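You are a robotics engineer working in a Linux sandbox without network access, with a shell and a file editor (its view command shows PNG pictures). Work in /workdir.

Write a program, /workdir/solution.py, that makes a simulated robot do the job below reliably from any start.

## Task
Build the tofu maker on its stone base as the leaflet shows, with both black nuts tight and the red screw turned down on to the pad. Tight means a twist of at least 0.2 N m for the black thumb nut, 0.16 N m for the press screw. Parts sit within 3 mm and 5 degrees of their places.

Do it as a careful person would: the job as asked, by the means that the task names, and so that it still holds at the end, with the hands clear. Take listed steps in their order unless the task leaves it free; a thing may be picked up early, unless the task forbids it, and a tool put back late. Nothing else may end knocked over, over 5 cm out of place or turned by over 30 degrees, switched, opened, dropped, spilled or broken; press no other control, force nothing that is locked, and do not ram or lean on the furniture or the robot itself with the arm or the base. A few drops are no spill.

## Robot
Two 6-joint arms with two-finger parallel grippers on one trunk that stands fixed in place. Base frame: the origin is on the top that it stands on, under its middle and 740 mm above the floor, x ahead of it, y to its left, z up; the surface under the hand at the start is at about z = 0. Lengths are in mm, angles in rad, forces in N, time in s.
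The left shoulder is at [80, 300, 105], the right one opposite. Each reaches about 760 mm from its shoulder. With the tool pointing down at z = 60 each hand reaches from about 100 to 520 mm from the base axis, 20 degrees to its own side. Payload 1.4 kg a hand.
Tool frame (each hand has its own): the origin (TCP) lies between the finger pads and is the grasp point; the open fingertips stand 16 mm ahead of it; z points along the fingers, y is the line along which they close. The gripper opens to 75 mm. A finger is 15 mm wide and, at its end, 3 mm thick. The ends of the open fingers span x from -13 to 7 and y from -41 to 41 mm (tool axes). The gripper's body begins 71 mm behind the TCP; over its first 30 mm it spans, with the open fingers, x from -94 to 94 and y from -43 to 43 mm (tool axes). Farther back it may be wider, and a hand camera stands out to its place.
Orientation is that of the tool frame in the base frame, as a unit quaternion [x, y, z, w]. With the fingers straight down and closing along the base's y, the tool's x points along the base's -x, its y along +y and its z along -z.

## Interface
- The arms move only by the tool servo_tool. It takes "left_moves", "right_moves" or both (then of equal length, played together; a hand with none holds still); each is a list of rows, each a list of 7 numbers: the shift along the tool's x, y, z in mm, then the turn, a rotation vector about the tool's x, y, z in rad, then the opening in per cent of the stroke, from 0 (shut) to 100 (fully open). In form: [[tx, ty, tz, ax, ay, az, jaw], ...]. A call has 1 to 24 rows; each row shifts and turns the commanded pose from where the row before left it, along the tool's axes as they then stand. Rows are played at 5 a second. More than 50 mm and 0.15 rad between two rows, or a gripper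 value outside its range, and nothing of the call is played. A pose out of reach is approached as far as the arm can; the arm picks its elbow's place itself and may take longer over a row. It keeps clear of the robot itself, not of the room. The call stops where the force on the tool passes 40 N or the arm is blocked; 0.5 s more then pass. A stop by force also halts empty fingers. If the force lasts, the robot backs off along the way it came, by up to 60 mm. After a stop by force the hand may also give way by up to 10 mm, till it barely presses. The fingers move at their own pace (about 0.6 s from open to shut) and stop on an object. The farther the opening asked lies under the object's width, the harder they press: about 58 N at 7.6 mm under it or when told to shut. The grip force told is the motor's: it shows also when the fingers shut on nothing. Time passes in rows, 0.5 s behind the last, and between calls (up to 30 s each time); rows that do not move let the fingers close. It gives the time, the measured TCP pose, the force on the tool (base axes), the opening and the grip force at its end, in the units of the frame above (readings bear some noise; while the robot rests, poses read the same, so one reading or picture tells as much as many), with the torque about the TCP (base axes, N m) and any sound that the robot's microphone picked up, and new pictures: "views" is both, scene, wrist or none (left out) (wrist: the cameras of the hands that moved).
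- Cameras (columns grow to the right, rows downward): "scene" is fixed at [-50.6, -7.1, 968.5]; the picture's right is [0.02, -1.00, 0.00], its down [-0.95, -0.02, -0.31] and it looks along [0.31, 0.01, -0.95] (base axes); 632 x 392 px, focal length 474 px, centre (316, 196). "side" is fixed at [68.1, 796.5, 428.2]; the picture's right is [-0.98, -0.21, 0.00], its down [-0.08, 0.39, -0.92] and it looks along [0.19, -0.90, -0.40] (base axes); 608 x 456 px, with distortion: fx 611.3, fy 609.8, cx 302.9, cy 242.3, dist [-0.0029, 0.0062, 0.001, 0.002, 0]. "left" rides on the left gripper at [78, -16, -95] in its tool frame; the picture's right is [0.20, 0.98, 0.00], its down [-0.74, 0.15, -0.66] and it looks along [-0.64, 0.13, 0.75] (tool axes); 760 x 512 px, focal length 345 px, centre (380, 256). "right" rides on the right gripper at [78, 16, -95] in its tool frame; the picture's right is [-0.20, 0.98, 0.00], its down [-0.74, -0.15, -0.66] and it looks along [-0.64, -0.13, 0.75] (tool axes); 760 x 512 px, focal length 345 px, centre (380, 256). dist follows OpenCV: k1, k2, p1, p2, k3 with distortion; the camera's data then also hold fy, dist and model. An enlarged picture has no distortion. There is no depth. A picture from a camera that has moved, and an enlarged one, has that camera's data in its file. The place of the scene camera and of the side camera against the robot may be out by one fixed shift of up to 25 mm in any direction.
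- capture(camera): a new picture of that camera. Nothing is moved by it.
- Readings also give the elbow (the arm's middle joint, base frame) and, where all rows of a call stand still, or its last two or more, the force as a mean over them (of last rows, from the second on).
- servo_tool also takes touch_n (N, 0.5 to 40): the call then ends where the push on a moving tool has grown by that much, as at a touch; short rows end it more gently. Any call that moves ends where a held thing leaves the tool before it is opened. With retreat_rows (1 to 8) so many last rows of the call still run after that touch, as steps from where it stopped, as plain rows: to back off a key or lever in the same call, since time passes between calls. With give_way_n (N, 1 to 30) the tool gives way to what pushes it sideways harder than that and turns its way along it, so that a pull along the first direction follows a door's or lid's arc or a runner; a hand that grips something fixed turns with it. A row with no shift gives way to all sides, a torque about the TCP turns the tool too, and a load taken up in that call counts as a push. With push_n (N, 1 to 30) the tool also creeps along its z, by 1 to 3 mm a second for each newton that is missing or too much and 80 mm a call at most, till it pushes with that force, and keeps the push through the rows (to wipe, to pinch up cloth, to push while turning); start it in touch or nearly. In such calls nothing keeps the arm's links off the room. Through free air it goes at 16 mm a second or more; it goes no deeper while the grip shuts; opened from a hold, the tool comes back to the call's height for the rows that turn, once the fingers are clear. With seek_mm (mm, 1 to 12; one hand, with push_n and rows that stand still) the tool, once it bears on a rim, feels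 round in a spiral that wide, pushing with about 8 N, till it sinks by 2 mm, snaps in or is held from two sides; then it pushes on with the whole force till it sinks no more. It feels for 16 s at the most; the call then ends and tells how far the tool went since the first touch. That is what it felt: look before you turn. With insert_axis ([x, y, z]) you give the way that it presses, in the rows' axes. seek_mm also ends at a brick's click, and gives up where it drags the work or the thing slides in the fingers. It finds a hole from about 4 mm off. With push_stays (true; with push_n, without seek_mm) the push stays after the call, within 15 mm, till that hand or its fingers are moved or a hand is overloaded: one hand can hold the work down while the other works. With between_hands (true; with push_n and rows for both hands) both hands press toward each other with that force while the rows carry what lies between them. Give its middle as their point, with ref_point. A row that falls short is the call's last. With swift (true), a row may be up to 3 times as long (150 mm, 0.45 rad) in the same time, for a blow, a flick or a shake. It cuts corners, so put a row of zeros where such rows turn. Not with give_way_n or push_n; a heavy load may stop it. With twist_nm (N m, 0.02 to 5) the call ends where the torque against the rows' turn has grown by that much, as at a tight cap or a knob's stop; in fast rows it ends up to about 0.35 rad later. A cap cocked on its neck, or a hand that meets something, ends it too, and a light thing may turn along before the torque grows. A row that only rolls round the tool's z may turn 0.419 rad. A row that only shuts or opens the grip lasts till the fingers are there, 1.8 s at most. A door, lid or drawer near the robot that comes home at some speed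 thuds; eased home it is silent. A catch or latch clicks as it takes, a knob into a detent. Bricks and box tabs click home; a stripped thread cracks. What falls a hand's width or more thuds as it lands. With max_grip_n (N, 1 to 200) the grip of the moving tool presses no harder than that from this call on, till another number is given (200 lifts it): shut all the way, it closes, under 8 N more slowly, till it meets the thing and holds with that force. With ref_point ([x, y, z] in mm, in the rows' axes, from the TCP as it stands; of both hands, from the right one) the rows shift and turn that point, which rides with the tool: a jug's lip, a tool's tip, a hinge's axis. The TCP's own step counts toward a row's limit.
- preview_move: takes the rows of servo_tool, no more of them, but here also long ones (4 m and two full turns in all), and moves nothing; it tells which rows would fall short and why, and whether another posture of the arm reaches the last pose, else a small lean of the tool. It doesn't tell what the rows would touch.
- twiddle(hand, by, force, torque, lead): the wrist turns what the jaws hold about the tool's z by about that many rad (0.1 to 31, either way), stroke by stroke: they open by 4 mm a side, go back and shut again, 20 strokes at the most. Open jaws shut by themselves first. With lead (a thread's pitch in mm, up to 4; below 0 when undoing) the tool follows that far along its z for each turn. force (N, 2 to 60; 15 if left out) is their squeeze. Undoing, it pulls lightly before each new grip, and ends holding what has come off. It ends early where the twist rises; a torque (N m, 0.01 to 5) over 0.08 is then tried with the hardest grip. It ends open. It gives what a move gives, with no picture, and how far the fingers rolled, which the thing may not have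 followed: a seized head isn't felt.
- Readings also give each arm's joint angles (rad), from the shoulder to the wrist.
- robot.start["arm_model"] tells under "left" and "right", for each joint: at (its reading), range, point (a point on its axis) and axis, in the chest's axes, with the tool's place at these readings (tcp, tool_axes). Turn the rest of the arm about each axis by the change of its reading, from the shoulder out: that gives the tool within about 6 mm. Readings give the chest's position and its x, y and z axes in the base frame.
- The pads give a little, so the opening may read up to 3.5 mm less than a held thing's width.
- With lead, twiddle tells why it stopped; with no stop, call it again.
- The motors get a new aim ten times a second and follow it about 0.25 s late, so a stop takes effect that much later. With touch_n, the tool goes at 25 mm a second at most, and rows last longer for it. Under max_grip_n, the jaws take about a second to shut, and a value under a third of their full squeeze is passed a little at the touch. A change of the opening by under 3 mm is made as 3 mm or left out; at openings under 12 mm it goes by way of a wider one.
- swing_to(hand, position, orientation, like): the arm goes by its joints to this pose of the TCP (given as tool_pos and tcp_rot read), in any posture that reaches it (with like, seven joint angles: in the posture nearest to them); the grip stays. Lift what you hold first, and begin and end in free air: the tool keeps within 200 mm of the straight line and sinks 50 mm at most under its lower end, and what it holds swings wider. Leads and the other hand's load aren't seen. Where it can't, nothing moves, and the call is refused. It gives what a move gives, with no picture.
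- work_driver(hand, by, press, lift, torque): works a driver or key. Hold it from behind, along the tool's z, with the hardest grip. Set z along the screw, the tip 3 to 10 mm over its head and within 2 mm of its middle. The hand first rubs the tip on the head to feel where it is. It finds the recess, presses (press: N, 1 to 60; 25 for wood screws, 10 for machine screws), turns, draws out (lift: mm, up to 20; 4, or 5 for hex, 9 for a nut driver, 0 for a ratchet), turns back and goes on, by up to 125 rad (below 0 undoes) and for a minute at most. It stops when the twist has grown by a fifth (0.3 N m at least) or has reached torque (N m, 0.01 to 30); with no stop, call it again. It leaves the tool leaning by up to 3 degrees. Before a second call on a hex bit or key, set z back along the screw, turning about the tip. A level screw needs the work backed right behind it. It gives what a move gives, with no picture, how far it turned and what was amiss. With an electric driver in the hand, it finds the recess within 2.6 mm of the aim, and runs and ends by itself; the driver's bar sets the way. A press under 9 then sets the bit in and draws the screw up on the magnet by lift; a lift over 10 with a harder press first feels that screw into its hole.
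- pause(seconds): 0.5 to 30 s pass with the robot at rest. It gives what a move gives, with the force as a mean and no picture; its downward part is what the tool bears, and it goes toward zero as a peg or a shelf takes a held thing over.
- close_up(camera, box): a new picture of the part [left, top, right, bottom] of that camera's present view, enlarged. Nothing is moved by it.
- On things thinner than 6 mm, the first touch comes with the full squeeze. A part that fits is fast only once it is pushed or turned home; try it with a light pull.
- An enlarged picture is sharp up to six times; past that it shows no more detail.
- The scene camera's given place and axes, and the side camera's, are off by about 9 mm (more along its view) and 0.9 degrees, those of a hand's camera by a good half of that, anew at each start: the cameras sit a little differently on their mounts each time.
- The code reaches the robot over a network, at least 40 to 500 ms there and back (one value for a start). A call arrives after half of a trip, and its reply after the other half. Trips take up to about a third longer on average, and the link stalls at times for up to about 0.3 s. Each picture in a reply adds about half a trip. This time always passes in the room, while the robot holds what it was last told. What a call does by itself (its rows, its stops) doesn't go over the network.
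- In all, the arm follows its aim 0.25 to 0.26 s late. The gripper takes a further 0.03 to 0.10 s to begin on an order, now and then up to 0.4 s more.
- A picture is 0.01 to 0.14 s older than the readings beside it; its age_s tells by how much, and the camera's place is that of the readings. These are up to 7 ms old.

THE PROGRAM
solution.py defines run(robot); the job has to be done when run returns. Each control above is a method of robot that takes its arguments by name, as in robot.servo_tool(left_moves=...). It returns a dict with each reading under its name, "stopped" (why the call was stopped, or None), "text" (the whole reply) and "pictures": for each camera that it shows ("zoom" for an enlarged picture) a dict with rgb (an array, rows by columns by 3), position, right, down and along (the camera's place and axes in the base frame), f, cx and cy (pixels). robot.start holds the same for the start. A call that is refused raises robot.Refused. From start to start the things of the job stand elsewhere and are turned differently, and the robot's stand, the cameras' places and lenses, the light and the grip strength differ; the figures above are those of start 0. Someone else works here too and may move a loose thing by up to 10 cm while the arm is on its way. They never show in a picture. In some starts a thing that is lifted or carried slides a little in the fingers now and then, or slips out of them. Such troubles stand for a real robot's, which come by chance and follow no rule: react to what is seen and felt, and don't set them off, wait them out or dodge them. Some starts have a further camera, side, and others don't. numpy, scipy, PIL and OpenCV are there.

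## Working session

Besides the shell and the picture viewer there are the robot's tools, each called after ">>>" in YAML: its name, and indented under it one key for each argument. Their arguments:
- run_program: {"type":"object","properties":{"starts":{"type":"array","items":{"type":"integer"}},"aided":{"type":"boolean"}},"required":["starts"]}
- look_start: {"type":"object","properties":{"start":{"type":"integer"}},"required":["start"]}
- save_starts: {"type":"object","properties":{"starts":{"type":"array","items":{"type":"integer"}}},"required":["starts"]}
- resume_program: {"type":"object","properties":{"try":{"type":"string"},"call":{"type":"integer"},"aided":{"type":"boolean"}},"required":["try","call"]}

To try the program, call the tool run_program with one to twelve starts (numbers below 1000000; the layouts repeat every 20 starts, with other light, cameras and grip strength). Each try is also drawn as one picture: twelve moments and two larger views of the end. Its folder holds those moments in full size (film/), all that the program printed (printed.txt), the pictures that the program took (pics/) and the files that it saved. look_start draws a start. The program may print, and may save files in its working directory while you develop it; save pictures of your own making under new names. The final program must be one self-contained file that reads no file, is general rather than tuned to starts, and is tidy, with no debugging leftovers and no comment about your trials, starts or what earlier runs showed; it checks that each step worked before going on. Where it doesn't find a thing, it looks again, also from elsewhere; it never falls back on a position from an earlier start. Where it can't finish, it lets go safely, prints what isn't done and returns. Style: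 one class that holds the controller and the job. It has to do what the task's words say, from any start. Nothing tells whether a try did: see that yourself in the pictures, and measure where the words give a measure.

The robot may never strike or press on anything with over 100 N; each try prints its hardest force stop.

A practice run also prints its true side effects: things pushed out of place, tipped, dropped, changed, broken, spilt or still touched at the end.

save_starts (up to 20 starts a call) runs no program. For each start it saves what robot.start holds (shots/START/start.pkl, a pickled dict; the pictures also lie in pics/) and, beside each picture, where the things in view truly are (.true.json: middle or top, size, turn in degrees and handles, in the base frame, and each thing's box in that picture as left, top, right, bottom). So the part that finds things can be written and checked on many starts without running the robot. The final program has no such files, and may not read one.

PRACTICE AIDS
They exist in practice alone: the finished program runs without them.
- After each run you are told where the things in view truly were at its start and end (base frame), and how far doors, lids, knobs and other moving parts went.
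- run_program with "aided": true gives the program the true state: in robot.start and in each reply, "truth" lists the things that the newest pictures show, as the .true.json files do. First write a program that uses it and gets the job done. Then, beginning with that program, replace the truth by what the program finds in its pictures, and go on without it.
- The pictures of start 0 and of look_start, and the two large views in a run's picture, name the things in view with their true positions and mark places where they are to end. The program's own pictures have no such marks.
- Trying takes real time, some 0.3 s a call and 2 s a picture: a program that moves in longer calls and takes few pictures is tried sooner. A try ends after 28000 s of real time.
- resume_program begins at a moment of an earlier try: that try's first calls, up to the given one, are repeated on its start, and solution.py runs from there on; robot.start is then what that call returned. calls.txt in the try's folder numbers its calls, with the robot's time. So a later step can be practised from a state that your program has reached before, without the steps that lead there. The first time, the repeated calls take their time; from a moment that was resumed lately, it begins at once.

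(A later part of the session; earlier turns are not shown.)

```bash
cd /workdir && cat src/h_find.py src/i_handle.py
```

```text
    # ------------------------------------------------------------ finding and checking

    def missing(self):
        kinds = list(KIT)
        for thing in self.things:
            kinds.remove(thing.kind)
        return kinds

    def forget(self, thing):
        self.things = [other for other in self.things if other is not thing]

    def scene_view(self):
        """The scene camera's whole view, put together from four enlarged pictures."""
        high, wide = (size // 2 for size in self.robot.start["pictures"]["scene"]["rgb"].shape[:2])
        tiles = [[self.robot.close_up(camera="scene", box=[x, y, x + wide, y + high])["pictures"]["zoom"]
                  for x in (0, wide)] for y in (0, high)]
        whole = np.vstack([np.hstack([tile["rgb"] for tile in row]) for row in tiles])
        return new_view(dict(tiles[0][0], rgb=whole), self.scene)

    def overlaps(self, kind, place):
        """Tells whether a part at a place would stand in or on a known thing."""
        sunk = shifted(place, -Z * 3)
        return any(distance_between(other.shape, other.local, SHAPES[kind], sunk, 0) < -1.5
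                   for other in self.things if other.parent is None)

    def best_guess(self, view, table, kind, guesses):
        """The guess that fits a view best as a part of a kind, if any is good enough."""
        body, hands = new_frame(None, None, SHAPES[kind], 0.5), self.blockers()[len(self.things):]
        best = (0, None)
        for guess in itertools.islice((guess for guess in guesses if not self.overlaps(kind, guess)), 7):
            trial = self.trial_fit(view, body, guess, spread(3, 3, 2, 0.5, 0.5, 3), 6)
            colour, bare = top_colour(view, table, trial.place, kind, hands)
            merit = trial.share + 0.3 * colour + 0.2 * bare
            log("   guess", kind, trial.place[:3, 3], "%.2f %.0f %.2f %.2f" % (trial.share, trial.amount, colour, bare))
            if trial.share > 0.48 and trial.amount > 5 and colour > 0.45 and merit > max(best[0], 0.8):
                best = (merit, best[1]) if self.overlaps(kind, trial.place) else (merit, trial.place)
        return best[1]

    def discover(self, view):
        """Looks in a view for the parts that are missing, and takes those found into the belief."""
        table, count = table_tint(view), len(self.things)
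        for kind in dict.fromkeys(self.missing()) if table is not None else []:
            foot, unsure, tilt = (7, 4, 1.2) if kind in HOLDERS else (0, 0.1, 0.05)
            guesses = top_guesses(view, table, kind, foot, *WORKSPACE)
            while kind in self.missing():
                place = self.best_guess(view, table, kind, guesses)
                if place is None:
                    break
                self.add_thing(kind, flat_pose(*place[:2, 3], foot, yaw_of(place)), spread(30, 30, unsure, tilt, tilt, 6))
        if len(self.things) > count:
            self.observe([view], 3)
            self.things = self.things[:count] + [thing for thing in self.things[count:] if thing.share >= SEEN]

    def viewpoint(self, arm, place):
        """A clear pose from which a hand's camera sees a place from aslant, or None."""
        out = place[:3, 3] - arm.linkage.point[0]
        ahead = np.arctan2(out[1], out[0])
        headings = sorted(ahead + np.arange(-75, 76, 15) * DEG,
                          key=lambda way: abs(way - ahead) + 2 * abs(wrap(way - yaw_of(place) - 45 * DEG, 90 * DEG)))
        for some in (headings[:3], headings[3:]):
            for distance, heading, lean in itertools.product(range(200, 401, 40), some, (12, 22, 32)):
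                tool = hand_pose((0, 0, 0), heading, lean * DEG)
                goal = shifted(tool, place[:3, 3] - apply(tool @ arm.camera.local, unit((0, -0.25, 1)) * distance))
                angles = angles_for(arm, goal, None, 5 * DEG)
                if angles is not None and self.clearance(arm, angles, STROKE, None, None, 18, self.floor()) >= 18:
                    return goal
        return None

    def view_from_aslant(self, place):
        """Looks at a place with the hand on its side of the table, or else with the other; gives the view."""
        for arm in self.arms[::1 if place[1, 3] > -100 else -1]:
            goal = self.viewpoint(arm, place)
            if goal is not None:
                self.travel(arm, goal, 45)
                return arm.view
        raise Trouble("no hand can get a view of a place")

    def search(self):
        """Looks from more and more places till all parts are found."""
        for arm in self.arms:
            self.park(arm)
        self.discover(self.scene_view())
        for spot in self.draws.permutation(LOOKOUTS):
            if not self.missing():
                break
            view = self.view_from_aslant(flat_pose(*spot, 20, self.draws.uniform(0, np.pi / 2)))
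            self.discover(self.scene_view())
            self.discover(view)
        if self.missing():
            raise Trouble("not found: " + ", ".join(self.missing()))

    def inspect(self, thing):
        """Looks at a thing that was let go, fell or was not seen, and fits it afresh; forgets it if it is not there."""
        top, fall = thing.local, min(thing.fall, thing.local[2, 3])
        view = self.view_from_aslant(top @ pose(thing.shape.ball[0] * (0, 0, 0.7) - Z * fall / 2))
        starts = [shifted(top, -Z * depth) for depth in np.linspace(0, fall, int(abs(fall) / 5) + 1)]
        trials = [self.trial_fit(view, thing, start, spread(2, 2, 2, 1.5, 1.5, 2), 6) for start in starts]
        if max(trial.share for trial in trials) < 0.68:
            for start in starts[::-2]:
                thing.local = start
                for step in likely_steps(view, [thing], self.blockers(), [thing], spread(8, 8, 3, 4, 3, 6), self.draws, 3):
                    trials.append(self.trial_fit(view, thing, nudged(start, step), spread(3, 3, 3, 3, 3, 3), 5))
        best = max(trials, key=lambda trial: np.sqrt(trial.amount) * (trial.share - 0.35))
        log("INSPECT", thing.kind, "%.2f %.0f" % (best.share, best.amount), d6(gap(top, best.place)), [round(t.share, 2) for t in trials])
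        if best.share < FOUND - 0.06 * (fall < 15):
            return self.forget(thing)
        self.relocate(thing, best.place, spread(4, 4, 4, 3, 3, 3))
        thing.fall, thing.misses, thing.checked = None, 0, True
        self.observe([view], 3)

    def mark_surroundings(self):
        """Notes what raised parts stand in, and fences off the table beyond the kit, where other things stand."""
        for thing in self.things:
            place = flat_pose(*thing.local[:2, 3], 0, yaw_of(thing.local))
            known = any(np.linalg.norm(holder.local[:3, 3] - place[:3, 3]) < 15 for holder in self.holders)
            if thing.kind in HOLDERS and 3 < thing.local[2, 3] < 16 and not known:
                self.holders.append(new_frame(place, None, HOLDERS[thing.kind]))
        far, side, _ = self.extent = np.vstack([apply(thing.local, thing.shape.skin) for thing in self.things] + [self.extent]).max(0)
        front = [(far + x, y, z) for x, z in ((22, 0), (300, 0), (170, 265), (300, 265)) for y in (-400, 700)]
        self.fences = [new_frame(np.eye(4), None, hull_shape(front, box_corners((120, side + 40, 0), (far, side + 200, 75))))]

    def take_stock(self):
        """Frees the hands, and makes sure of every part whose place is in doubt."""
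        for arm in self.arms:
            if arm.held:
                self.put_back(arm)
        for thing in list(self.things):
            if thing.misses >= 3 and thing.fall is None and not thing.placed:
                thing.fall = 0
            if thing.fall is not None:
                self.inspect(thing)
        if self.missing():
            self.search()
        self.mark_surroundings()

    def survey(self):
        """Finds the kit, and learns from it how far off each arm's readings are."""
        for arm in self.arms:
            if self.calibrate(arm, [self.robot.start["pictures"][arm.hand]]) < SEEN:
                raise Trouble("the %s camera does not show the fingers" % arm.hand)
        self.search()
        walls = self.named("long wall") + self.named("short wall")
        self.view_from_aslant(pose(np.mean([wall.local[:3, 3] for wall in walls], axis=0) + Z * 30, walls[0].local[:3, :3]))
        self.view_from_aslant(self.on_base(0, 0, 50))

    # ------------------------------------------------------------ choosing holds

    def cost_at(self, arm, tool, opening, thing, rises):
        """How cramped the hand and its joints are at heights above a pose; infinite where it cannot be there."""
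        path = [None]
        for rise in rises:
            path.append(angles_for(arm, shifted(tool, Z * rise), path[-1], 2.5 * DEG))
            if path[-1] is None:
                return np.inf
        cost = 15 * DEG / min(joint_room(arm, angles) for angles in path[1:])
        for angles in path[1:]:
            room = self.clearance(arm, angles, opening, thing, None, 14.0)
            if room < 1.5:
                return np.inf
            cost += 12 / room
        return cost

    def ways_to_hold(self, arm, thing, place, grips, final=False):
        """For each of the grips that will do with a thing at a place: the least cost, and the turn and opening for it."""
        spec, ways = HOLDS[thing.kind], {}
        rises = np.linspace(spec.free_at + 1, spec.entry + 8, 4) if final else (1, 12, 25, 50)
        for gape in [spec.gape - 2] if final else [18, 9]:
            opening = min(STROKE, spec.width + gape)
            for k in [k for k in grips if k not in ways]:
                costs = [self.cost_at(arm, place @ spin @ spec.grips[k][1], opening, thing, rises) for spin in spec.spins]
                if np.isfinite(min(costs)):
                    cost = min(costs) + spec.grips[k][0] / 2 + 3 * (gape == 9)
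                    ways[k] = SimpleNamespace(cost=cost, spin=spec.spins[np.argmin(costs)], opening=opening)
        return ways

    def best_hold(self, thing, takes, puts):
        """The best grip among those that do both for taking and for putting, or None."""
        holds = [SimpleNamespace(cost=takes[k].cost + puts[k].cost, grip=HOLDS[thing.kind].grips[k][1], take=takes[k].spin,
                                 put=puts[k].spin, opening=takes[k].opening) for k in takes if k in puts]
        return min(holds, key=lambda hold: hold.cost, default=None)

    def free_spots(self, thing):
        """Poses on the bare table between the hands, the roomiest and nearest first."""
        spots = []
        yaws = np.arange(0, 180, 30) * DEG if len(HOLDS[thing.kind].spins) == 2 else [0.0]
        for x, y, yaw in itertools.product(range(150, 421, 20), range(-160, 141, 20), yaws):
            spot, room = flat_pose(x, y, 0, yaw), 40.0
            for body in self.things + self.holders + self.fences + [MAST]:
                if body is not thing and room > 12:
                    room = distance_between(body.shape, body.local, thing.shape, spot, room)
            if room > 12:
                spots.append((np.hypot(x - 60, abs(y) + 300) / 100 + 20 / room, spot))
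        return sorted(spots, key=lambda entry: entry[0])

    def plan_ferry(self, thing, puts):
        """The arm, spot and hold that best bring a thing to where the left hand can take it on."""
        every, plans = range(len(HOLDS[thing.kind].grips)), []
        bringers = [(arm, self.ways_to_hold(arm, thing, thing.local, every)) for arm in self.arms]
        for cost, spot in self.free_spots(thing)[:200] if thing.kind != "screw" else []:
            taking = self.best_hold(thing, self.ways_to_hold(self.left, thing, spot, puts), puts)
            for arm, takes in bringers if taking else []:
                bringing = self.best_hold(thing, takes, self.ways_to_hold(arm, thing, spot, takes))
                if bringing:
                    plans.append((cost + taking.cost + bringing.cost, arm, spot, bringing))
            if len(plans) >= 12:
                break
        return min(plans, key=lambda plan: plan[0], default=None)

    # ------------------------------------------------------------ picking and placing

    def steer(self, arm, wanted, within, tries=3):
        """Looks and corrects till the tool is near the pose that wanted() gives: within (level mm, upright mm, deg).
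        Gives how many times that it is still off."""
        for attempt in range(tries + 1):
            miss = gap(arm.tool.local, wanted())
            off = (np.array([np.hypot(*miss[:2]), abs(miss[2]), np.linalg.norm(miss[3:]) / DEG]) / within).max()
            if off < 1 or attempt == tries:
                return off
            self.glide(arm, wanted(), 12, look=True)

    def pick(self, arm, thing, hold):
        """Takes a thing and lifts it."""
        def over(rise):
            if thing.share < (SEEN if thing.checked else 0.6):
                thing.fall = 0
                raise Trouble("the %s is not where it was" % thing.kind)
            return shifted(thing.local @ hold.take @ hold.grip, Z * rise)

        self.travel(arm, shifted(thing.local @ hold.take @ hold.grip, Z * 50), hold.opening)
        self.steer(arm, lambda: over(25), (3, 4, 2))
        over(0)
        thing.checked = True
        if self.steer(arm, lambda: shifted(thing.local @ hold.take @ hold.grip, Z * 0), (2, 2, 1.5)) > 2:
            thing.fall = 0
            raise Trouble("the fingers do not get down round the " + thing.kind)
        self.set_jaw(arm, 0, rest=2, max_grip_n=200)
        if not -4.5 < arm.opening - HOLDS[thing.kind].width < 5:
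            self.set_jaw(arm, hold.opening, rest=2)
            thing.fall = 0
            raise Trouble("the fingers do not close on the " + thing.kind)
        thing.origin, thing.checked = thing.local @ hold.take, False
        slide = between(np.eye(4), inverse(arm.tool.local) @ thing.origin @ hold.grip) * (1, 0, 1, 0, 1, 0)
        in_hand = nudged(np.eye(4), slide) @ inverse(hold.grip)
        self.relocate(thing, in_hand, ON_TABLE, arm.tool)
        thing.slack, thing.usual = carried(spread(1.2, 0.5, 1.2, 1, 2, 1), in_hand), 0.75
        arm.held = thing
        self.lift(arm, 35, look=True)

    def tool_for(self, arm, goal, rise=0.0):
        """The tool's pose that brings what it holds to a goal, or that far above it."""
        return shifted(goal @ inverse(arm.held.local), Z * rise)

    def offset_from(self, arm, goal):
        return world(arm.held)[:3, 3] - goal[:3, 3]

    def relax(self, arm):
        """Takes the strain off the arm where it stands."""
        self.play(arm, [arm.angles + arm.droop], rest=1)

    def let_go(self, arm, gape, fall):
        """Opens the fingers and rises; what was held may sink by so much. Gives the thing."""
        self.relax(arm)
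        thing = self.release(arm, fall)
        self.set_jaw(arm, min(STROKE, arm.opening + gape), rest=2)
        self.lift(arm, 30)
        return thing

    def sink(self, arm, goal, end):
        """Lowers what is held in short steps till it is that high over its goal or rests on something."""
        while True:
            height = self.offset_from(arm, goal)[2]
            self.glide(arm, self.tool_for(arm, goal, max(height - 7, end - 3)), 3, free=False)
            if not end + 0.5 < self.offset_from(arm, goal)[2] < height - 3:
                return

    def bear(self, arm, goal, shifts, load):
        """Aims what is held at level shifts from its goal, bearing down on whatever holds it up with a load (N)."""
        centre = self.tool_for(arm, goal, self.offset_from(arm, goal)[2])
        path = path_through(arm, [shifted(centre, np.r_[shift, 0]) for shift in shifts], arm.angles)
        if path is None:
            raise Trouble("a pose is out of the %s arm's reach" % arm.hand)
        self.play(arm, aims_for(arm, path[1:] + strain(arm, world(arm.held)[:3, 3], -Z * load)))

    def work_in(self, arm, goal, home):
        """Slides what is held round widening circles about its goal; tells whether it sank on the way."""
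        aim, level = np.split(self.offset_from(arm, goal()), [2])
        centre, radius, spots, angle = np.zeros(2), 4.0, [], np.arctan2(-aim[1], -aim[0]) - np.pi / 4
        while radius <= 10:
            angles = angle + np.arange(7) * np.pi / 12
            arc = centre + radius * np.c_[np.cos(angles), np.sin(angles)]
            arc += np.maximum(1 - np.arange(7) / 4, 0)[:, None] * (aim - arc[0])
            self.bear(arm, goal(), arc[1:], 3.0)
            aim, angle, offset = arc[-1], angles[-1], self.offset_from(arm, goal())
            log("   stir", radius, centre, aim, d6(gap(goal(), world(arm.held))), arm.force)
            spots.append(offset[:2])
            if offset[2] < max(home, level - 5):
                return True
            if len(spots) == 4:
                centre, radius, spots = np.clip(centre - 1.3 * np.mean(spots, axis=0), -7, 7), radius + 1.5, []
                self.look(arm)
        return False

    def lower(self, arm, goal, entry, end, home):
        """Lowers what is held from above the height entry to the height end over the place that goal() gives. It is in
        once it is under the height home."""
        self.travel(arm, self.tool_for(arm, goal(), entry + 14))
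        for _ in range(3):
            self.steer(arm, lambda: self.tool_for(arm, goal(), entry + 4), (1.2, 2.5, 1))
            for _ in range(8):
                self.sink(arm, goal(), end)
                self.look(arm)
                log("   sunk", d6(gap(goal(), world(arm.held))), arm.force)
                if self.offset_from(arm, goal())[2] < home:
                    return
                if not self.work_in(arm, goal, home):
                    break
            self.glide(arm, self.tool_for(arm, goal(), entry + 10), 8, look=True)
        raise Trouble("the %s does not go in" % arm.held.kind)

    def stand_down(self, arm, place, entry=3):
        """Sets what is held at a place where it stands free."""
        self.lower(arm, lambda: place, entry, 0, 4)
        thing = self.let_go(arm, 14, 0)
        thing.fall = None
        self.look(arm)

    def put_back(self, arm):
        origin = arm.held.origin
        self.stand_down(arm, origin, HOLDS[arm.held.kind].entry if origin[2, 3] > 3 else 3)

    def fetch(self, thing, goal):
        """Gets a thing into the left hand, by way of a spot on the table if need be; gives the hold."""
        puts = self.ways_to_hold(self.left, thing, goal, range(len(HOLDS[thing.kind].grips)), final=True)
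        hold = self.best_hold(thing, self.ways_to_hold(self.left, thing, thing.local, puts), puts)
        if hold is None:
            plan = self.plan_ferry(thing, puts)
            if plan is None:
                thing.fall = 0
                raise Trouble("no hand can get at the " + thing.kind)
            _, arm, spot, hold = plan
            log("ferry", arm.hand, spot[:2, 3], round(yaw_of(spot) / DEG), round(hold.cost, 1))
            self.pick(arm, thing, hold)
            self.stand_down(arm, spot @ hold.put)
            hold = self.best_hold(thing, self.ways_to_hold(self.left, thing, thing.local, puts), puts)
            if hold is None:
                raise Trouble("the left hand cannot get at the " + thing.kind)
        log("hold", thing.kind, round(hold.cost, 1), hold.grip[:3, 3], round(np.arcsin(hold.grip[0, 2]) / DEG), hold.opening)
        self.pick(self.left, thing, hold)
        return hold

    def sits(self, thing, place, within=2.3):
        """Tells whether a thing is at a place, by so many mm and a few degrees."""
        misses = [gap(place @ spin, thing.local) for spin in HOLDS[thing.kind].spins[:2]]
        if len(HOLDS[thing.kind].spins) > 2:
            misses = [np.r_[misses[0][:3], cross(Z, thing.local[:3, 2])]]
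        return any(max(np.hypot(*miss[:2]), abs(miss[2])) < within and np.linalg.norm(miss[3:]) < 3 * DEG for miss in misses)

    def set_in(self, thing, place):
        """Fetches a part, sets it at the place that place() gives, and checks that it sits there."""
        arm, spec = self.left, HOLDS[thing.kind]
        if self.sits(thing, place()):
            return
        put = self.fetch(thing, place()).put
        self.lower(arm, lambda: place() @ put, spec.entry, spec.free_at, spec.home)
        for _ in range(2):
            offset = self.offset_from(arm, place())
            if np.hypot(*offset[:2]) > 1.2:
                self.glide(arm, self.tool_for(arm, place() @ put, offset[2]), 3, free=False)
        self.inspect(self.let_go(arm, spec.gape, max(self.offset_from(arm, place())[2], 0) + 1))
        log("SET", thing.kind, d6(gap(place() @ put, thing.local)))
        if thing.fall is not None or not self.sits(thing, place()):
            raise Trouble("the %s does not sit in its place" % thing.kind)
```

```bash
cd /workdir && cat src/j_turn.py src/k_job.py src/z_run.py tmp/devjob.py; for f in tmp/dev.py tmp/rec.py tmp/plans.py tmp/det.py tmp/t3.py tmp/p1.py tmp/mont.py; do echo "#### $f"; cat $f; done
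```

```text
    # ------------------------------------------------------------ screwing
    # The wrist cannot point straight down at this height, so the leaning hand swings round the thread's axis.

    def facing(self, arm, seat, height, angle):
        """A threaded part's pose at a height over its seat, turned by an angle from the way that the arm reaches out."""
        out = seat[:3, 3] - arm.linkage.point[0]
        return flat_pose(*(seat[:3, 3] + Z * height), np.arctan2(out[1], out[0]) + angle)

    def widest_swing(self, arm, seat, height, grip, choices):
        """The first of the angles (deg) to which the hand can swing either way."""
        for angle in np.array(choices) * DEG:
            if all(angles_for(arm, self.facing(arm, seat, height, way * angle) @ grip) is not None for way in (1, -1)):
                return angle
        raise Trouble("the %s hand has no room to turn" % arm.hand)

    def swing(self, arm, start, grip, by, sink=0.0, load=0.0, **options):
        """Sets the jaws, then turns the hand about the upright axis of a pose as it sinks; tells if the twist stopped it."""
        count = int(abs(by) / 0.125) + 1
        steps = [start @ flat_pose(0, 0, -sink * s, by * s) @ grip for s in np.arange(1, count + 1) / count]
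        path = path_through(arm, steps, arm.angles)
        if path is None:
            raise Trouble("a pose is out of the %s arm's reach" % arm.hand)
        stopped = self.play(arm, [None] + aims_for(arm, path[1:] + strain(arm, start[:3, 3], -Z * load)), **options)
        log("swing", round(by / DEG), stopped, d6(gap(steps[-1], arm.tool.local)), arm.force, arm.torque.round(2).tolist(), arm.opening, self.robot.last["t"])
        return stopped

    def holds_fast(self, arm):
        """Tells whether what is in the hand stays down under a light pull."""
        height, point = arm.tool.local[2, 3], world(arm.held)[:3, 3]
        self.play(arm, [arm.angles + arm.droop + strain(arm, point, Z * pull) for pull in (0, 2.5, 5, 7)], rest=1)
        self.relax(arm)
        log("pull", arm.tool.local[2, 3] - height, arm.force)
        return arm.tool.local[2, 3] - height < 2.5

    def start_thread(self, arm, seat):
        """Sets what is held on its thread and turns it till that holds it; then leaves it to the thread."""
        spec = HOLDS[arm.held.kind]
        for _ in range(3):
            first = self.widest_swing(arm, seat(), spec.entry + 16, inverse(arm.held.local), range(60, 0, -10)) - 5 * DEG
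            self.lower(arm, lambda: self.facing(arm, seat(), 0, first), spec.entry, spec.free_at, spec.home)
            height, grip = self.offset_from(arm, seat())[2], inverse(arm.held.local)
            last = self.widest_swing(arm, seat(), height, grip, (60, 45, 30, 15))
            self.swing(arm, self.facing(arm, seat(), height, first), grip, -first - last, load=3.0, look=True)
            if self.holds_fast(arm):
                self.release(arm, None)
                return
        raise Trouble("the %s does not take on its thread" % arm.held.kind)

    def regrip(self, arm, thing, seat, grip, most, look=False):
        """Opens the fingers and swings them back round a part, lobe by lobe, up to an angle; gives that angle."""
        ahead = self.facing(arm, seat, max(thing.local[2, 3] - seat[2, 3], 0), 0)
        now = wrap(yaw_of(arm.tool.local @ inverse(grip)) - yaw_of(ahead))
        by = min((most + 8 * DEG - now) // (60 * DEG) * 60 * DEG, most - now)
        arm.jaw = HOLDS[thing.kind].width + 16
        self.swing(arm, ahead @ flat_pose(0, 0, 0, now), grip, by)
        wanted = ahead @ flat_pose(0, 0, 0, now + by) @ grip
        miss = gap(arm.tool.local, wanted)[:3]
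        arm.command = shifted(arm.command, -0.6 * miss)
        if look or np.linalg.norm(miss) > 2:
            self.glide(arm, wanted, 5, look=look, free=False)
        return now + by

    def run_down(self, arm, thing, seat, grip, free):
        """Turns a started part in light strokes till it meets its seat; adds the twists read as it ran to free."""
        thread = THREADS[thing.kind]
        for count in range(50):
            half = self.widest_swing(arm, seat(), max(thing.local[2, 3] - seat()[2, 3], 0), grip, (60, 45, 30))
            first = self.regrip(arm, thing, seat(), grip, half, look=count % 3 == 0)
            height = max(thing.local[2, 3] - seat()[2, 3], 0)
            start, arm.jaw = self.facing(arm, seat(), height, first), 0
            stopped = self.swing(arm, start, grip, -first - half, min(height, thread.pitch * (first + half) / (2 * np.pi)),
                                 max_grip_n=thread.squeeze, twist_nm=0.15)
            if not -4.5 < arm.opening - HOLDS[thing.kind].width < 5:
                raise Trouble("the fingers do not close on the " + thing.kind)
            yaw = yaw_of(arm.tool.local @ inverse(grip))
            height = max(height - thread.pitch * wrap(yaw_of(start) - yaw) / (2 * np.pi), 0)
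            thing.local = flat_pose(*(seat()[:3, 3] + Z * height), yaw)
            self.loosen(thing, spread(0.1, 0.1, 0.3, 0.1, 0.1, 3))
            if stopped or height < 0.3 and count % 6 == 5:
                return
            free.append(arm.torque[2])
        raise Trouble("the %s does not run down" % thing.kind)

    def tighten(self, arm, thing, seat, grip, free):
        """Turns a seated part on in small steps; tells whether it took its twist. Free is the reading with no twist."""
        tight = THREADS[thing.kind].tight
        self.regrip(arm, thing, seat(), grip, 55 * DEG, look=True)
        self.set_jaw(arm, 0, max_grip_n=200)
        aim, start, twists = solve_joints(arm.linkage, arm.command, arm.angles), arm.angles, [0.0]
        about, held = thing.local[:3, 3], arm.tool.local
        for angle in np.arange(1.5, 60, 1.5) * DEG:
            angles = angles_for(arm, pose(about, turn(-Z * angle)) @ pose(-about) @ held, start)
            if angles is None:
                break
            self.play(arm, [aim + angles - start], rest=2)
            twists.append(arm.torque[2] - free)
            if twists[-1] > tight:
                self.play(arm, [], rest=2)
                twists.append(arm.torque[2] - free)
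            log("tight", round(angle / DEG, 1), d6(gap(held, arm.tool.local)), arm.force, np.round(twists[-2:], 2).tolist(), arm.opening)
            if min(twists[-2:]) > tight:
                return True
        return False

    def screw_on(self, thing, seat):
        """Fetches a threaded part unless it is on its thread, turns it down to the seat that seat() gives, and tightens it."""
        arm, spec = self.left, HOLDS[thing.kind]
        grip, free, offset = spec.grips[0][1], [], thing.local[:3, 3] - seat()[:3, 3]
        if np.hypot(*offset[:2]) < 4 and offset[2] < spec.home:
            self.travel(arm, self.facing(arm, seat(), offset[2] + 30, 0) @ grip, spec.width + 16)
            self.steer(arm, lambda: self.facing(arm, seat(), offset[2], 0) @ grip, (2, 2, 2))
        else:
            self.fetch(thing, self.facing(arm, seat(), 0, 0))
            self.start_thread(arm, seat)
        place = flat_pose(*seat()[:2, 3], thing.local[2, 3], yaw_of(thing.local))
        self.relocate(thing, place, spread(0.5, 0.5, 1, 0.1, 0.1, 3))
        try:
            for _ in range(5):
                self.run_down(arm, thing, seat, grip, free)
                if self.tighten(arm, thing, seat, grip, np.median(free or [0.1])):
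                    break
            else:
                raise Trouble("the %s does not come tight" % thing.kind)
        finally:
            thing.fall = 0
            self.relax(arm)
            self.set_jaw(arm, spec.width + 16, rest=2)
            self.lift(arm, 30)
        self.inspect(thing)
        log("SET", thing.kind, thing.local[:3, 3] - seat()[:3, 3])
        if thing.fall is not None or not self.sits(thing, seat(), 3):
            raise Trouble("the %s is not down on its seat" % thing.kind)

    # ------------------------------------------------------------ the job

    def on_base(self, x, y, z, yaw=0.0):
        return self.named("base")[0].local @ flat_pose(x, y, z, yaw)

    def over_base(self, thing, point=(0, 0, 0)):
        """Where a point of a thing lies in the base's frame."""
        return apply(inverse(self.on_base(0, 0, 0)) @ world(thing), point)

    def plate_place(self):
        return self.on_base(0, 0, SLAB_TOP)

    def long_wall_place(self, side):
        """Midway between plate and rail, and in line with the other long wall."""
        others = [self.over_base(wall)[0] for wall in self.named("long wall", True)]
        plate = self.over_base(self.named("plate")[0])
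        return self.on_base(np.clip(sum(others[:1]), -1, 1), side * LONG_WALL_Y + np.clip(plate[1], -1, 1) / 2, SLAB_TOP)

    def short_wall_place(self, end):
        """Across the notches of both long walls."""
        notches = [max((self.over_base(wall, (way * SHORT_WALL_X, 0, 45)) for way in (1, -1)), key=lambda p: end * p[0])
                   for wall in self.named("long wall")]
        middle, across = np.mean(notches, axis=0), notches[0] - notches[1]
        return self.on_base(*middle[:2], SLAB_TOP, np.arctan2(across[1], across[0]))

    def board_place(self):
        """As near to the base's middle as the walls allow."""
        middle = np.array([np.mean([self.over_base(wall, Z * 55)[axis] for wall in self.named(kind)])
                           for axis, kind in enumerate(("short wall", "long wall"))])
        return self.on_base(*(middle - np.clip(middle, -0.7, 0.7)), SLAB_TOP + WALL_HEIGHT - 12)

    def pad_place(self):
        return self.on_base(*self.over_base(self.named("board")[0], Z * 32)[:2], SLAB_TOP + WALL_HEIGHT + 20)

    def beam_place(self):
        return self.on_base(0, 0, SHOULDER)

    def nut_place(self, end):
        return self.on_base(end * POST_X, 0, SHOULDER + 20)

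    def screw_place(self):
        return self.on_base(*self.over_base(self.named("beam")[0], Z * 20)[:2], SLAB_TOP + WALL_HEIGHT + 36)

    def steps(self):
        """The leaflet's steps in their order: a kind of part, and what gives its place."""
        return [("plate", self.plate_place),
                ("long wall", partial(self.long_wall_place, 1)), ("long wall", partial(self.long_wall_place, -1)),
                ("short wall", partial(self.short_wall_place, 1)), ("short wall", partial(self.short_wall_place, -1)),
                ("board", self.board_place), ("pad", self.pad_place), ("beam", self.beam_place),
                ("nut", partial(self.nut_place, 1)), ("nut", partial(self.nut_place, -1)), ("screw", self.screw_place)]

    def install(self, kind, place):
        self.take_stock()
        thing = min(self.named(kind, False), key=lambda thing: np.linalg.norm(thing.local[:3, 3] - place()[:3, 3]))
        (self.screw_on if kind in THREADS else self.set_in)(thing, place)
        thing.placed = True

    def persist(self, action, tries=8):
        """Does an action, beginning it anew after each mishap."""
        for left in reversed(range(tries)):
            try:
                return action()
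            except (Trouble, self.robot.Refused) as trouble:
                log("TROUBLE", self.robot.n, trouble)
                print("%s; %s" % (trouble, "trying again" if left else "giving up"))
        raise Trouble("too many mishaps")

    def withdraw(self):
        """Sets down whatever is held and takes the hands clear."""
        for arm in self.arms:
            if arm.held:
                self.put_back(arm)
            self.park(arm)

    def build(self):
        steps = self.steps()
        try:
            self.persist(self.survey, 2)
            while steps:
                self.persist(partial(self.install, *steps[0]))
                steps.pop(0)
            print("The tofu maker is built.")
        except Trouble:
            print("Not done:", ", ".join(kind for kind, _ in steps))
        with suppress(Trouble):
            self.persist(self.withdraw, 3)


def run(robot):
    TofuBuilder(robot).build()


# ======================= dev only
import pickle, time, traceback
np.set_printoptions(precision=1,suppress=True,linewidth=170)
NAMES={'tofu maker base':'base','drain plate':'plate','long mould wall':'long wall','short mould wall':'short wall','pressing board':'board','pressure pad':'pad','cross beam':'beam','black thumb nut':'nut','press screw':'screw','drying rack':'rack','screw stand':'stand'}
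SHORT={'base':'B','plate':'P','long wall':'L','short wall':'S','board':'Bd','pad':'Pd','beam':'Bm','nut':'N','screw':'Sc','stand':'St','rack':'R','leaflet':'Lf'}
def d6(v): return np.r_[v[:3],v[3:]/DEG]
LOG=[None]
def log(*a):
    if LOG[0] is None: LOG[0]=open('log.txt','w')
    print(*a,file=LOG[0],flush=True)
def overlay(view,bodies,blockers,scale=1):
    im=cv2.resize(view.rgb[...,::-1],None,fx=scale,fy=scale,interpolation=cv2.INTER_CUBIC).copy()
    for b in bodies:
        s=outline(view,b,blockers)
        for p,a,l,lb in zip(s.pixel,s.along,s.length,s.limb):
            q=[tuple((((p+k*a*min(l,14)*0.25)+0.5)*scale*16-8).astype(int).tolist()) for k in(-1,1)]
            cv2.line(im,q[0],q[1],(0,255,0) if lb else (255,255,0),1,cv2.LINE_AA,4)
    return im
class Counting:
    def __init__(s,r): s._r=r; s.n=0; s.start=r.start; s.Refused=r.Refused; s.last=r.start; s.truth=r.start.get('truth')
    def __getattr__(s,k):
        f=getattr(s._r,k)
        def g(**kw):
            s.n+=1; r=f(**kw)
            if 't' in r: s.last=r
            if r.get('truth'): s.truth=r['truth']
            extra=[l for l in r['text'].split('\n') if not l.startswith(('t:','left_','right_','chest','left joints','right joints','taken'))]
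            if extra and k!='preview_move': log(f'  #{s.n} TEXT',extra)
            return r
        return g
class Dev(TofuBuilder):
    def __init__(s,robot):
        s.npic=0
        super().__init__(Counting(robot))
    def from_truth(s):
        for t in s.robot.start['truth']:
            if t['name'] in NAMES:
                k=NAMES[t['name']]
                s.add_thing(k,flat_pose(*t['centre'][:2],t['foot_top_z'][0],t['yaw']*DEG),spread(1,1,1,3,3,3) if k=='screw' else spread(1,1,.6,.8,.3,1) if 'wall' in k else spread(1,1,.05,.03,.03,1))
    def observe(s,views,*a,**k):
        r=super().observe(views,*a,**k)
        s.npic+=1
        cv2.imwrite(f'o{s.robot.n:04d}.jpg',overlay(views[0],s.things,s.blockers()))
        log(f'  #{s.robot.n} t={s.robot.last["t"]} seen',' '.join(f"{SHORT[b.kind]}{int(b.share*100)}{'' if any(b is x for x in r) else '!'}" for b in s.things if b.share and b.parent is None))
        return r
    def track(s,arm):
        h=arm.held.local; super().track(arm); d=d6(between(np.eye(4),arm.held.local@inverse(h)))
        log(f'  #{s.robot.n} held {arm.held.kind} {arm.held.share:.2f} op {arm.opening} grip {s.robot.last[arm.hand+"_grip_force"]}',d,'SLID' if np.abs(d).max()>3 else '')
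    def pick(s,arm,thing,hold):
        log('PICK',thing.kind,thing.local[:3,3]); r=super().pick(arm,thing,hold); return r
    def follow(s,arm,path,*a,**k):
        r=super().follow(arm,path,*a,**k)
        log(f'#{s.robot.n} {arm.hand} at',arm.tool.local[:3,3],'miss',d6(gap(arm.tool.local,true_pose(arm,path[-1]))),'F',arm.force,arm.stopped or '')
        return r
    def begin(s):
        s.from_truth(); L,R=s.arms; st=s.robot.start
        s.obstacles.append(new_frame(np.eye(4),None,hull_shape([(x,y,z) for y in(-340,190) for x,z in((500,0),(700,0),(650,265),(700,265))],box_corners((-55,-55,0),(55,55,100)),box_corners((-80,-30,0),(30,30,400)))))
        for a in s.arms: log('mount',s.calibrate(a,[st['pictures'][a.hand]]),a.camera.local[:3,3])
        for a in s.arms: s.observe([new_view(st['pictures'][a.hand],a.camera)])
        for a in s.arms: s.follow(a,np.array(s.rise(a,a.angles,225)),35)
        s.travel(R,hand_pose((220,-260,215),10*DEG,22*DEG),True); s.park(R)
        s.travel(L,hand_pose((260,160,220),-20*DEG,22*DEG),True)
    def dump(s,name):
        r=s.robot; s.robot=None; v=[(a,a.__dict__.pop('view',None)) for a in s.arms]
        pickle.dump(s.__dict__,open(name+'.pkl','wb')); s.robot=r; log('DUMP',name,'call',r.n)
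        for a,x in v: a.view=x
    def load(s,f):
        r=s.robot; s.__dict__.update(pickle.load(open(f,'rb'))); s.robot=r; s.left,s.right=s.arms
        for t in s.things: t.shape=SHAPES[t.kind]
#### tmp/dev.py
import pickle,sys,glob,json,time,os
_src=''.join(open(_f).read() for _f in sorted(glob.glob('/workdir/src/*.py'))+['/workdir/tmp/devjob.py'] if 'z_run' not in _f)
open('/workdir/tmp/all.py','w').write(_src); exec(compile(_src,'/workdir/tmp/all.py','exec'))
from mont import mont
def load_start(k):
    s=pickle.load(open(f'/workdir/shots/{k}/start.pkl','rb'))
    tr={}
    for f in sorted(glob.glob(f'/workdir/shots/{k}/pics/*.true.json')):
        for t in json.load(open(f))['things']: tr[(t['name'],*t['centre'])]=t
    s['truth']=list(tr.values()); return s
class FakeRobot:
    Refused=Exception
    def __init__(s,st): s.start=st
def load_state(k,f):
    s=Dev(FakeRobot(load_start(k))); s.load('/workdir/runs/'+f); return s
#### tmp/rec.py
import sys; sys.path.insert(0,'/workdir/tmp')
from dev import *
KS=[105, 12, 20, 9, 107, 16, 17, 10, 3, 14, 11, 2]
def load_rec(k):
    rec=pickle.load(open(f'/workdir/runs/026_start{k}/rec.pkl','rb'))
    tr={}
    for tag,r in rec:
        for t in r.get('truth',[]): tr[(t['name'],round(t['centre'][0]/8),round(t['centre'][1]/8))]=t
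    truth=[]
    for t in tr.values():
        if not any(u['name']==t['name'] and np.hypot(*np.subtract(u['centre'],t['centre'])[:2])<5 for u in truth): truth.append(t)
    out=[]; z=[]
    for tag,r in rec:
        if tag=='zoom':
            z.append(r['pictures']['zoom'])
            if len(z)==4:
                out.append(('scene',dict(z[0],rgb=np.vstack([np.hstack([z[0]['rgb'],z[1]['rgb']]),np.hstack([z[2]['rgb'],z[3]['rgb']])])))); z=[]
        else: out.append((tag,r))
    return out,truth
#### tmp/plans.py
from dev import *
import dev
LOG[0]=open('/dev/null','w')
for k in map(int,sys.argv[1:]):
    s=Dev(FakeRobot(load_start(k))); s.from_truth()
    s.obstacles.append(new_frame(np.eye(4),None,hull_shape([(x,y,z) for y in(-340,190) for x,z in((500,0),(700,0),(650,265),(700,265))],box_corners((-55,-55,0),(55,55,100)),box_corners((-80,-30,0),(30,30,400)))))
    out=[]
    for kind,goal in [('plate',s.plate_place),('long wall',lambda:s.long_wall_place(1)),('long wall',lambda:s.long_wall_place(-1)),('short wall',lambda:s.short_wall_place(1)),('short wall',lambda:s.short_wall_place(-1)),('board',s.board_place),('pad',s.pad_place),('beam',s.beam_place)]:
        c=s.named(kind,False)
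        if not c: out.append(kind+' MISSING'); break
        th=max(c,key=lambda t:t.local[1,3]); t0=time.time()
        h=s.plan_hold(s.left,th,th.local,goal())
        if h: r='%.0f/%.0f'%(h.merit,np.arccos(-h.grip[2,2])/DEG)
        else:
            try: sp,h=s.plan_ferry(th,goal()); r='F%.0f'%h.merit
            except Trouble: r='NONE'
        out.append(f'{SHORT[kind]}:{r}({time.time()-t0:.0f}s)'); th.local=goal(); th.placed=True
    print(k,' '.join(out),flush=True)
#### tmp/det.py
from rec import *
FOOT={'long wall':10,'short wall':10,'screw':6}
rows=[]
for k in map(int,sys.argv[1:]):
    out,truth=load_rec(k); st=dict(out[0][1],truth=truth); s=Dev(FakeRobot(st)); s.from_truth()
    for a in s.arms: s.calibrate(a,[st['pictures'][a.hand]])
    for a in s.arms: s.observe([new_view(st['pictures'][a.hand],a.camera)])
    for i,(tag,r) in enumerate(out):
        if i==0: continue
        if tag!='scene': s.note(r)
        if tag=='move': continue
        v=new_view(r,s.scene) if tag=='scene' else new_view(r['pictures'][tag],getattr(s,tag).camera)
        seen=s.observe([v]); tt=table_tint(v)
        if i in (2,4,8) or tt is None: continue
        hands=[p for a in s.arms for p in a.fingers+[a.palm]]
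        for kind in TOPS:
            t0=time.time()
            gs=top_guesses(v,tt,kind,FOOT.get(kind,0),(60,-400),(820,600)); t1=time.time()-t0
            res=[]
            for sc,g in gs:
                b=new_frame(g,None,SHAPES[kind]); bl=hands+[b]
                fit([v],[b],bl,[b],spread(3,3,2,.5,.5,3),6)
                sh,am=support(look_for([v],[b],bl,3)); col,bare=top_colour(v,tt,b,kind,hands)
                err=min(np.linalg.norm(t.local[:2,3]-b.local[:2,3]) for t in s.named(kind))
                res.append((sc,sh,am,col,bare,err,*b.local[:2,3]))
            rows.append((k,i,tag,kind,[t.share for t in s.named(kind)],res,t1))
pickle.dump(rows,open(f'det{sys.argv[1]}.pkl','wb'))
#### tmp/t3.py
def run(robot):
    s=Dev(robot)
    try:
        s.begin()
        s.set_in('plate',s.plate_place); s.dump('plate')
        for side in (1,-1): s.set_in('long wall',lambda:s.long_wall_place(side))
        s.dump('long')
        for end in (1,-1): s.set_in('short wall',lambda:s.short_wall_place(end))
        s.dump('short')
        s.set_in('board',s.board_place); s.set_in('pad',s.pad_place); s.dump('pad')
        s.set_in('beam',s.beam_place); s.dump('beam')
        for end in (1,-1): s.screw_on('nut',lambda:s.nut_place(end))
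        s.dump('nuts')
        s.screw_on('screw',s.screw_place)
        s.park(s.left); print('ALL DONE')
    except Exception as e: traceback.print_exc(file=LOG[0]); print('FAIL',s.robot.n,repr(e))
#### tmp/p1.py
def run(robot):
    s=Dev(robot); rec=[]
    try:
        s.from_truth(); L,R=s.arms
        s.observe=lambda v: []
        def keep(tag,r): rec.append((tag,{k:v for k,v in r.items() if k!='text'}))
        def scene():
            for box in ([0,0,316,196],[316,0,632,196],[0,196,316,392],[316,196,632,392]): keep('zoom',s.robot.close_up(camera='scene',box=box))
        def go(a,T):
            s.travel(a,T,True); keep(a.hand,s.robot.last)
        keep('start',robot.start)
        for a in s.arms:
            s.follow(a,np.array(s.rise(a,a.angles,225)),35); keep('move',s.robot.last)
            side=1 if a is L else -1
            go(a,hand_pose((290, side * 370, 225), side * 10 * DEG, 22 * DEG))
        scene()
        go(R,hand_pose((220,-260,215),10*DEG,22*DEG))
        go(R,hand_pose((200,-200,215),65*DEG,24*DEG))
        go(R,hand_pose((290,-370,225),-10*DEG,22*DEG))
        go(L,hand_pose((260,160,225),-20*DEG,22*DEG))
        scene()
        go(L,hand_pose((200,200,225),-70*DEG,28*DEG))
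        go(L,hand_pose((220,290,225),5*DEG,28*DEG))
    except Exception: traceback.print_exc()
    pickle.dump(rec,open('rec.pkl','wb'))
#### tmp/mont.py
import cv2, numpy as np, sys
def mont(files, cols, out, scale=1.0):
    ims=[cv2.imread(f) if isinstance(f,str) else f for f in files]
    ims=[cv2.resize(i,None,fx=scale,fy=scale,interpolation=cv2.INTER_AREA if scale<1 else cv2.INTER_CUBIC) for i in ims]
    h=max(i.shape[0] for i in ims); w=max(i.shape[1] for i in ims)
    rows=(len(ims)+cols-1)//cols
    M=np.zeros((rows*h,cols*w,3),np.uint8)
    for k,i in enumerate(ims):
        M[k//cols*h:k//cols*h+i.shape[0],k%cols*w:k%cols*w+i.shape[1]]=i
    cv2.imwrite(out,M)
if __name__=="__main__":
    mont(sys.argv[4:],int(sys.argv[2]),sys.argv[1],float(sys.argv[3]))
```

```bash
cd /workdir && df -h . | tail -1 && du -sh runs && ls runs/027_start49 | head -20 && ls runs/027_start49/pics | head -12 && ls runs/027_start49/pics | wc -l && head -5 runs/027_start49/calls.txt | cut -c1-250 && du -sh runs/027_start49/pics && ls runs/026_start12/pics | head -40 | tr '\n' ' '; cat runs/027_start49/pics/$(ls runs/027_start49/pics | grep json | sed -n 9p) | cut -c1-600
```

```text
/dev/vda        252G  3.9G   78G   5% /
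2.2G	runs
beam.pkl
calls.txt
film
film.png
log.txt
long.pkl
nuts.pkl
o0000.jpg
o0003.jpg
o0005.jpg
o0007.jpg
o0008.jpg
o0009.jpg
o0010.jpg
o0012.jpg
o0015.jpg
o0016.jpg
o0017.jpg
o0021.jpg
o0024.jpg
000_left.json
000_left.png
000_right.json
000_right.png
000_scene.json
000_scene.png
000_side.json
000_side.png
004_right.json
004_right.png
007_left.json
007_left.png
320
1 3.9 s servo_tool
2 5.7 s servo_tool
3 8.2 s servo_tool
4 11.9 s servo_tool
5 14.4 s servo_tool
75M	runs/027_start49/pics
000_left.json 000_left.png 000_right.json 000_right.png 000_scene.json 000_scene.png 000_side.json 000_side.png 002_left.json 002_left.png 005_right.json 005_right.png 006_zoom.json 006_zoom.png 007_zoom.json 007_zoom.png 008_zoom.json 008_zoom.png 009_zoom.json 009_zoom.png 010_right.json 010_right.png 012_right.json 012_right.png 013_right.json 013_right.png 015_left.json 015_left.png 016_zoom.json 016_zoom.png 017_zoom.json 017_zoom.png 018_zoom.json 018_zoom.png 019_zoom.json 019_zoom.png 020_left.json 020_left.png 022_left.json 022_left.png {"position": [267.2, -0.7, 112.6], "right": [0.9871, 0.1599, -0.0049], "down": [0.12, -0.7197, 0.6839], "along": [0.1059, -0.6756, -0.7296], "f": 345.0, "cx": 380.0, "cy": 256.0, "age_s": 0.027}
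```

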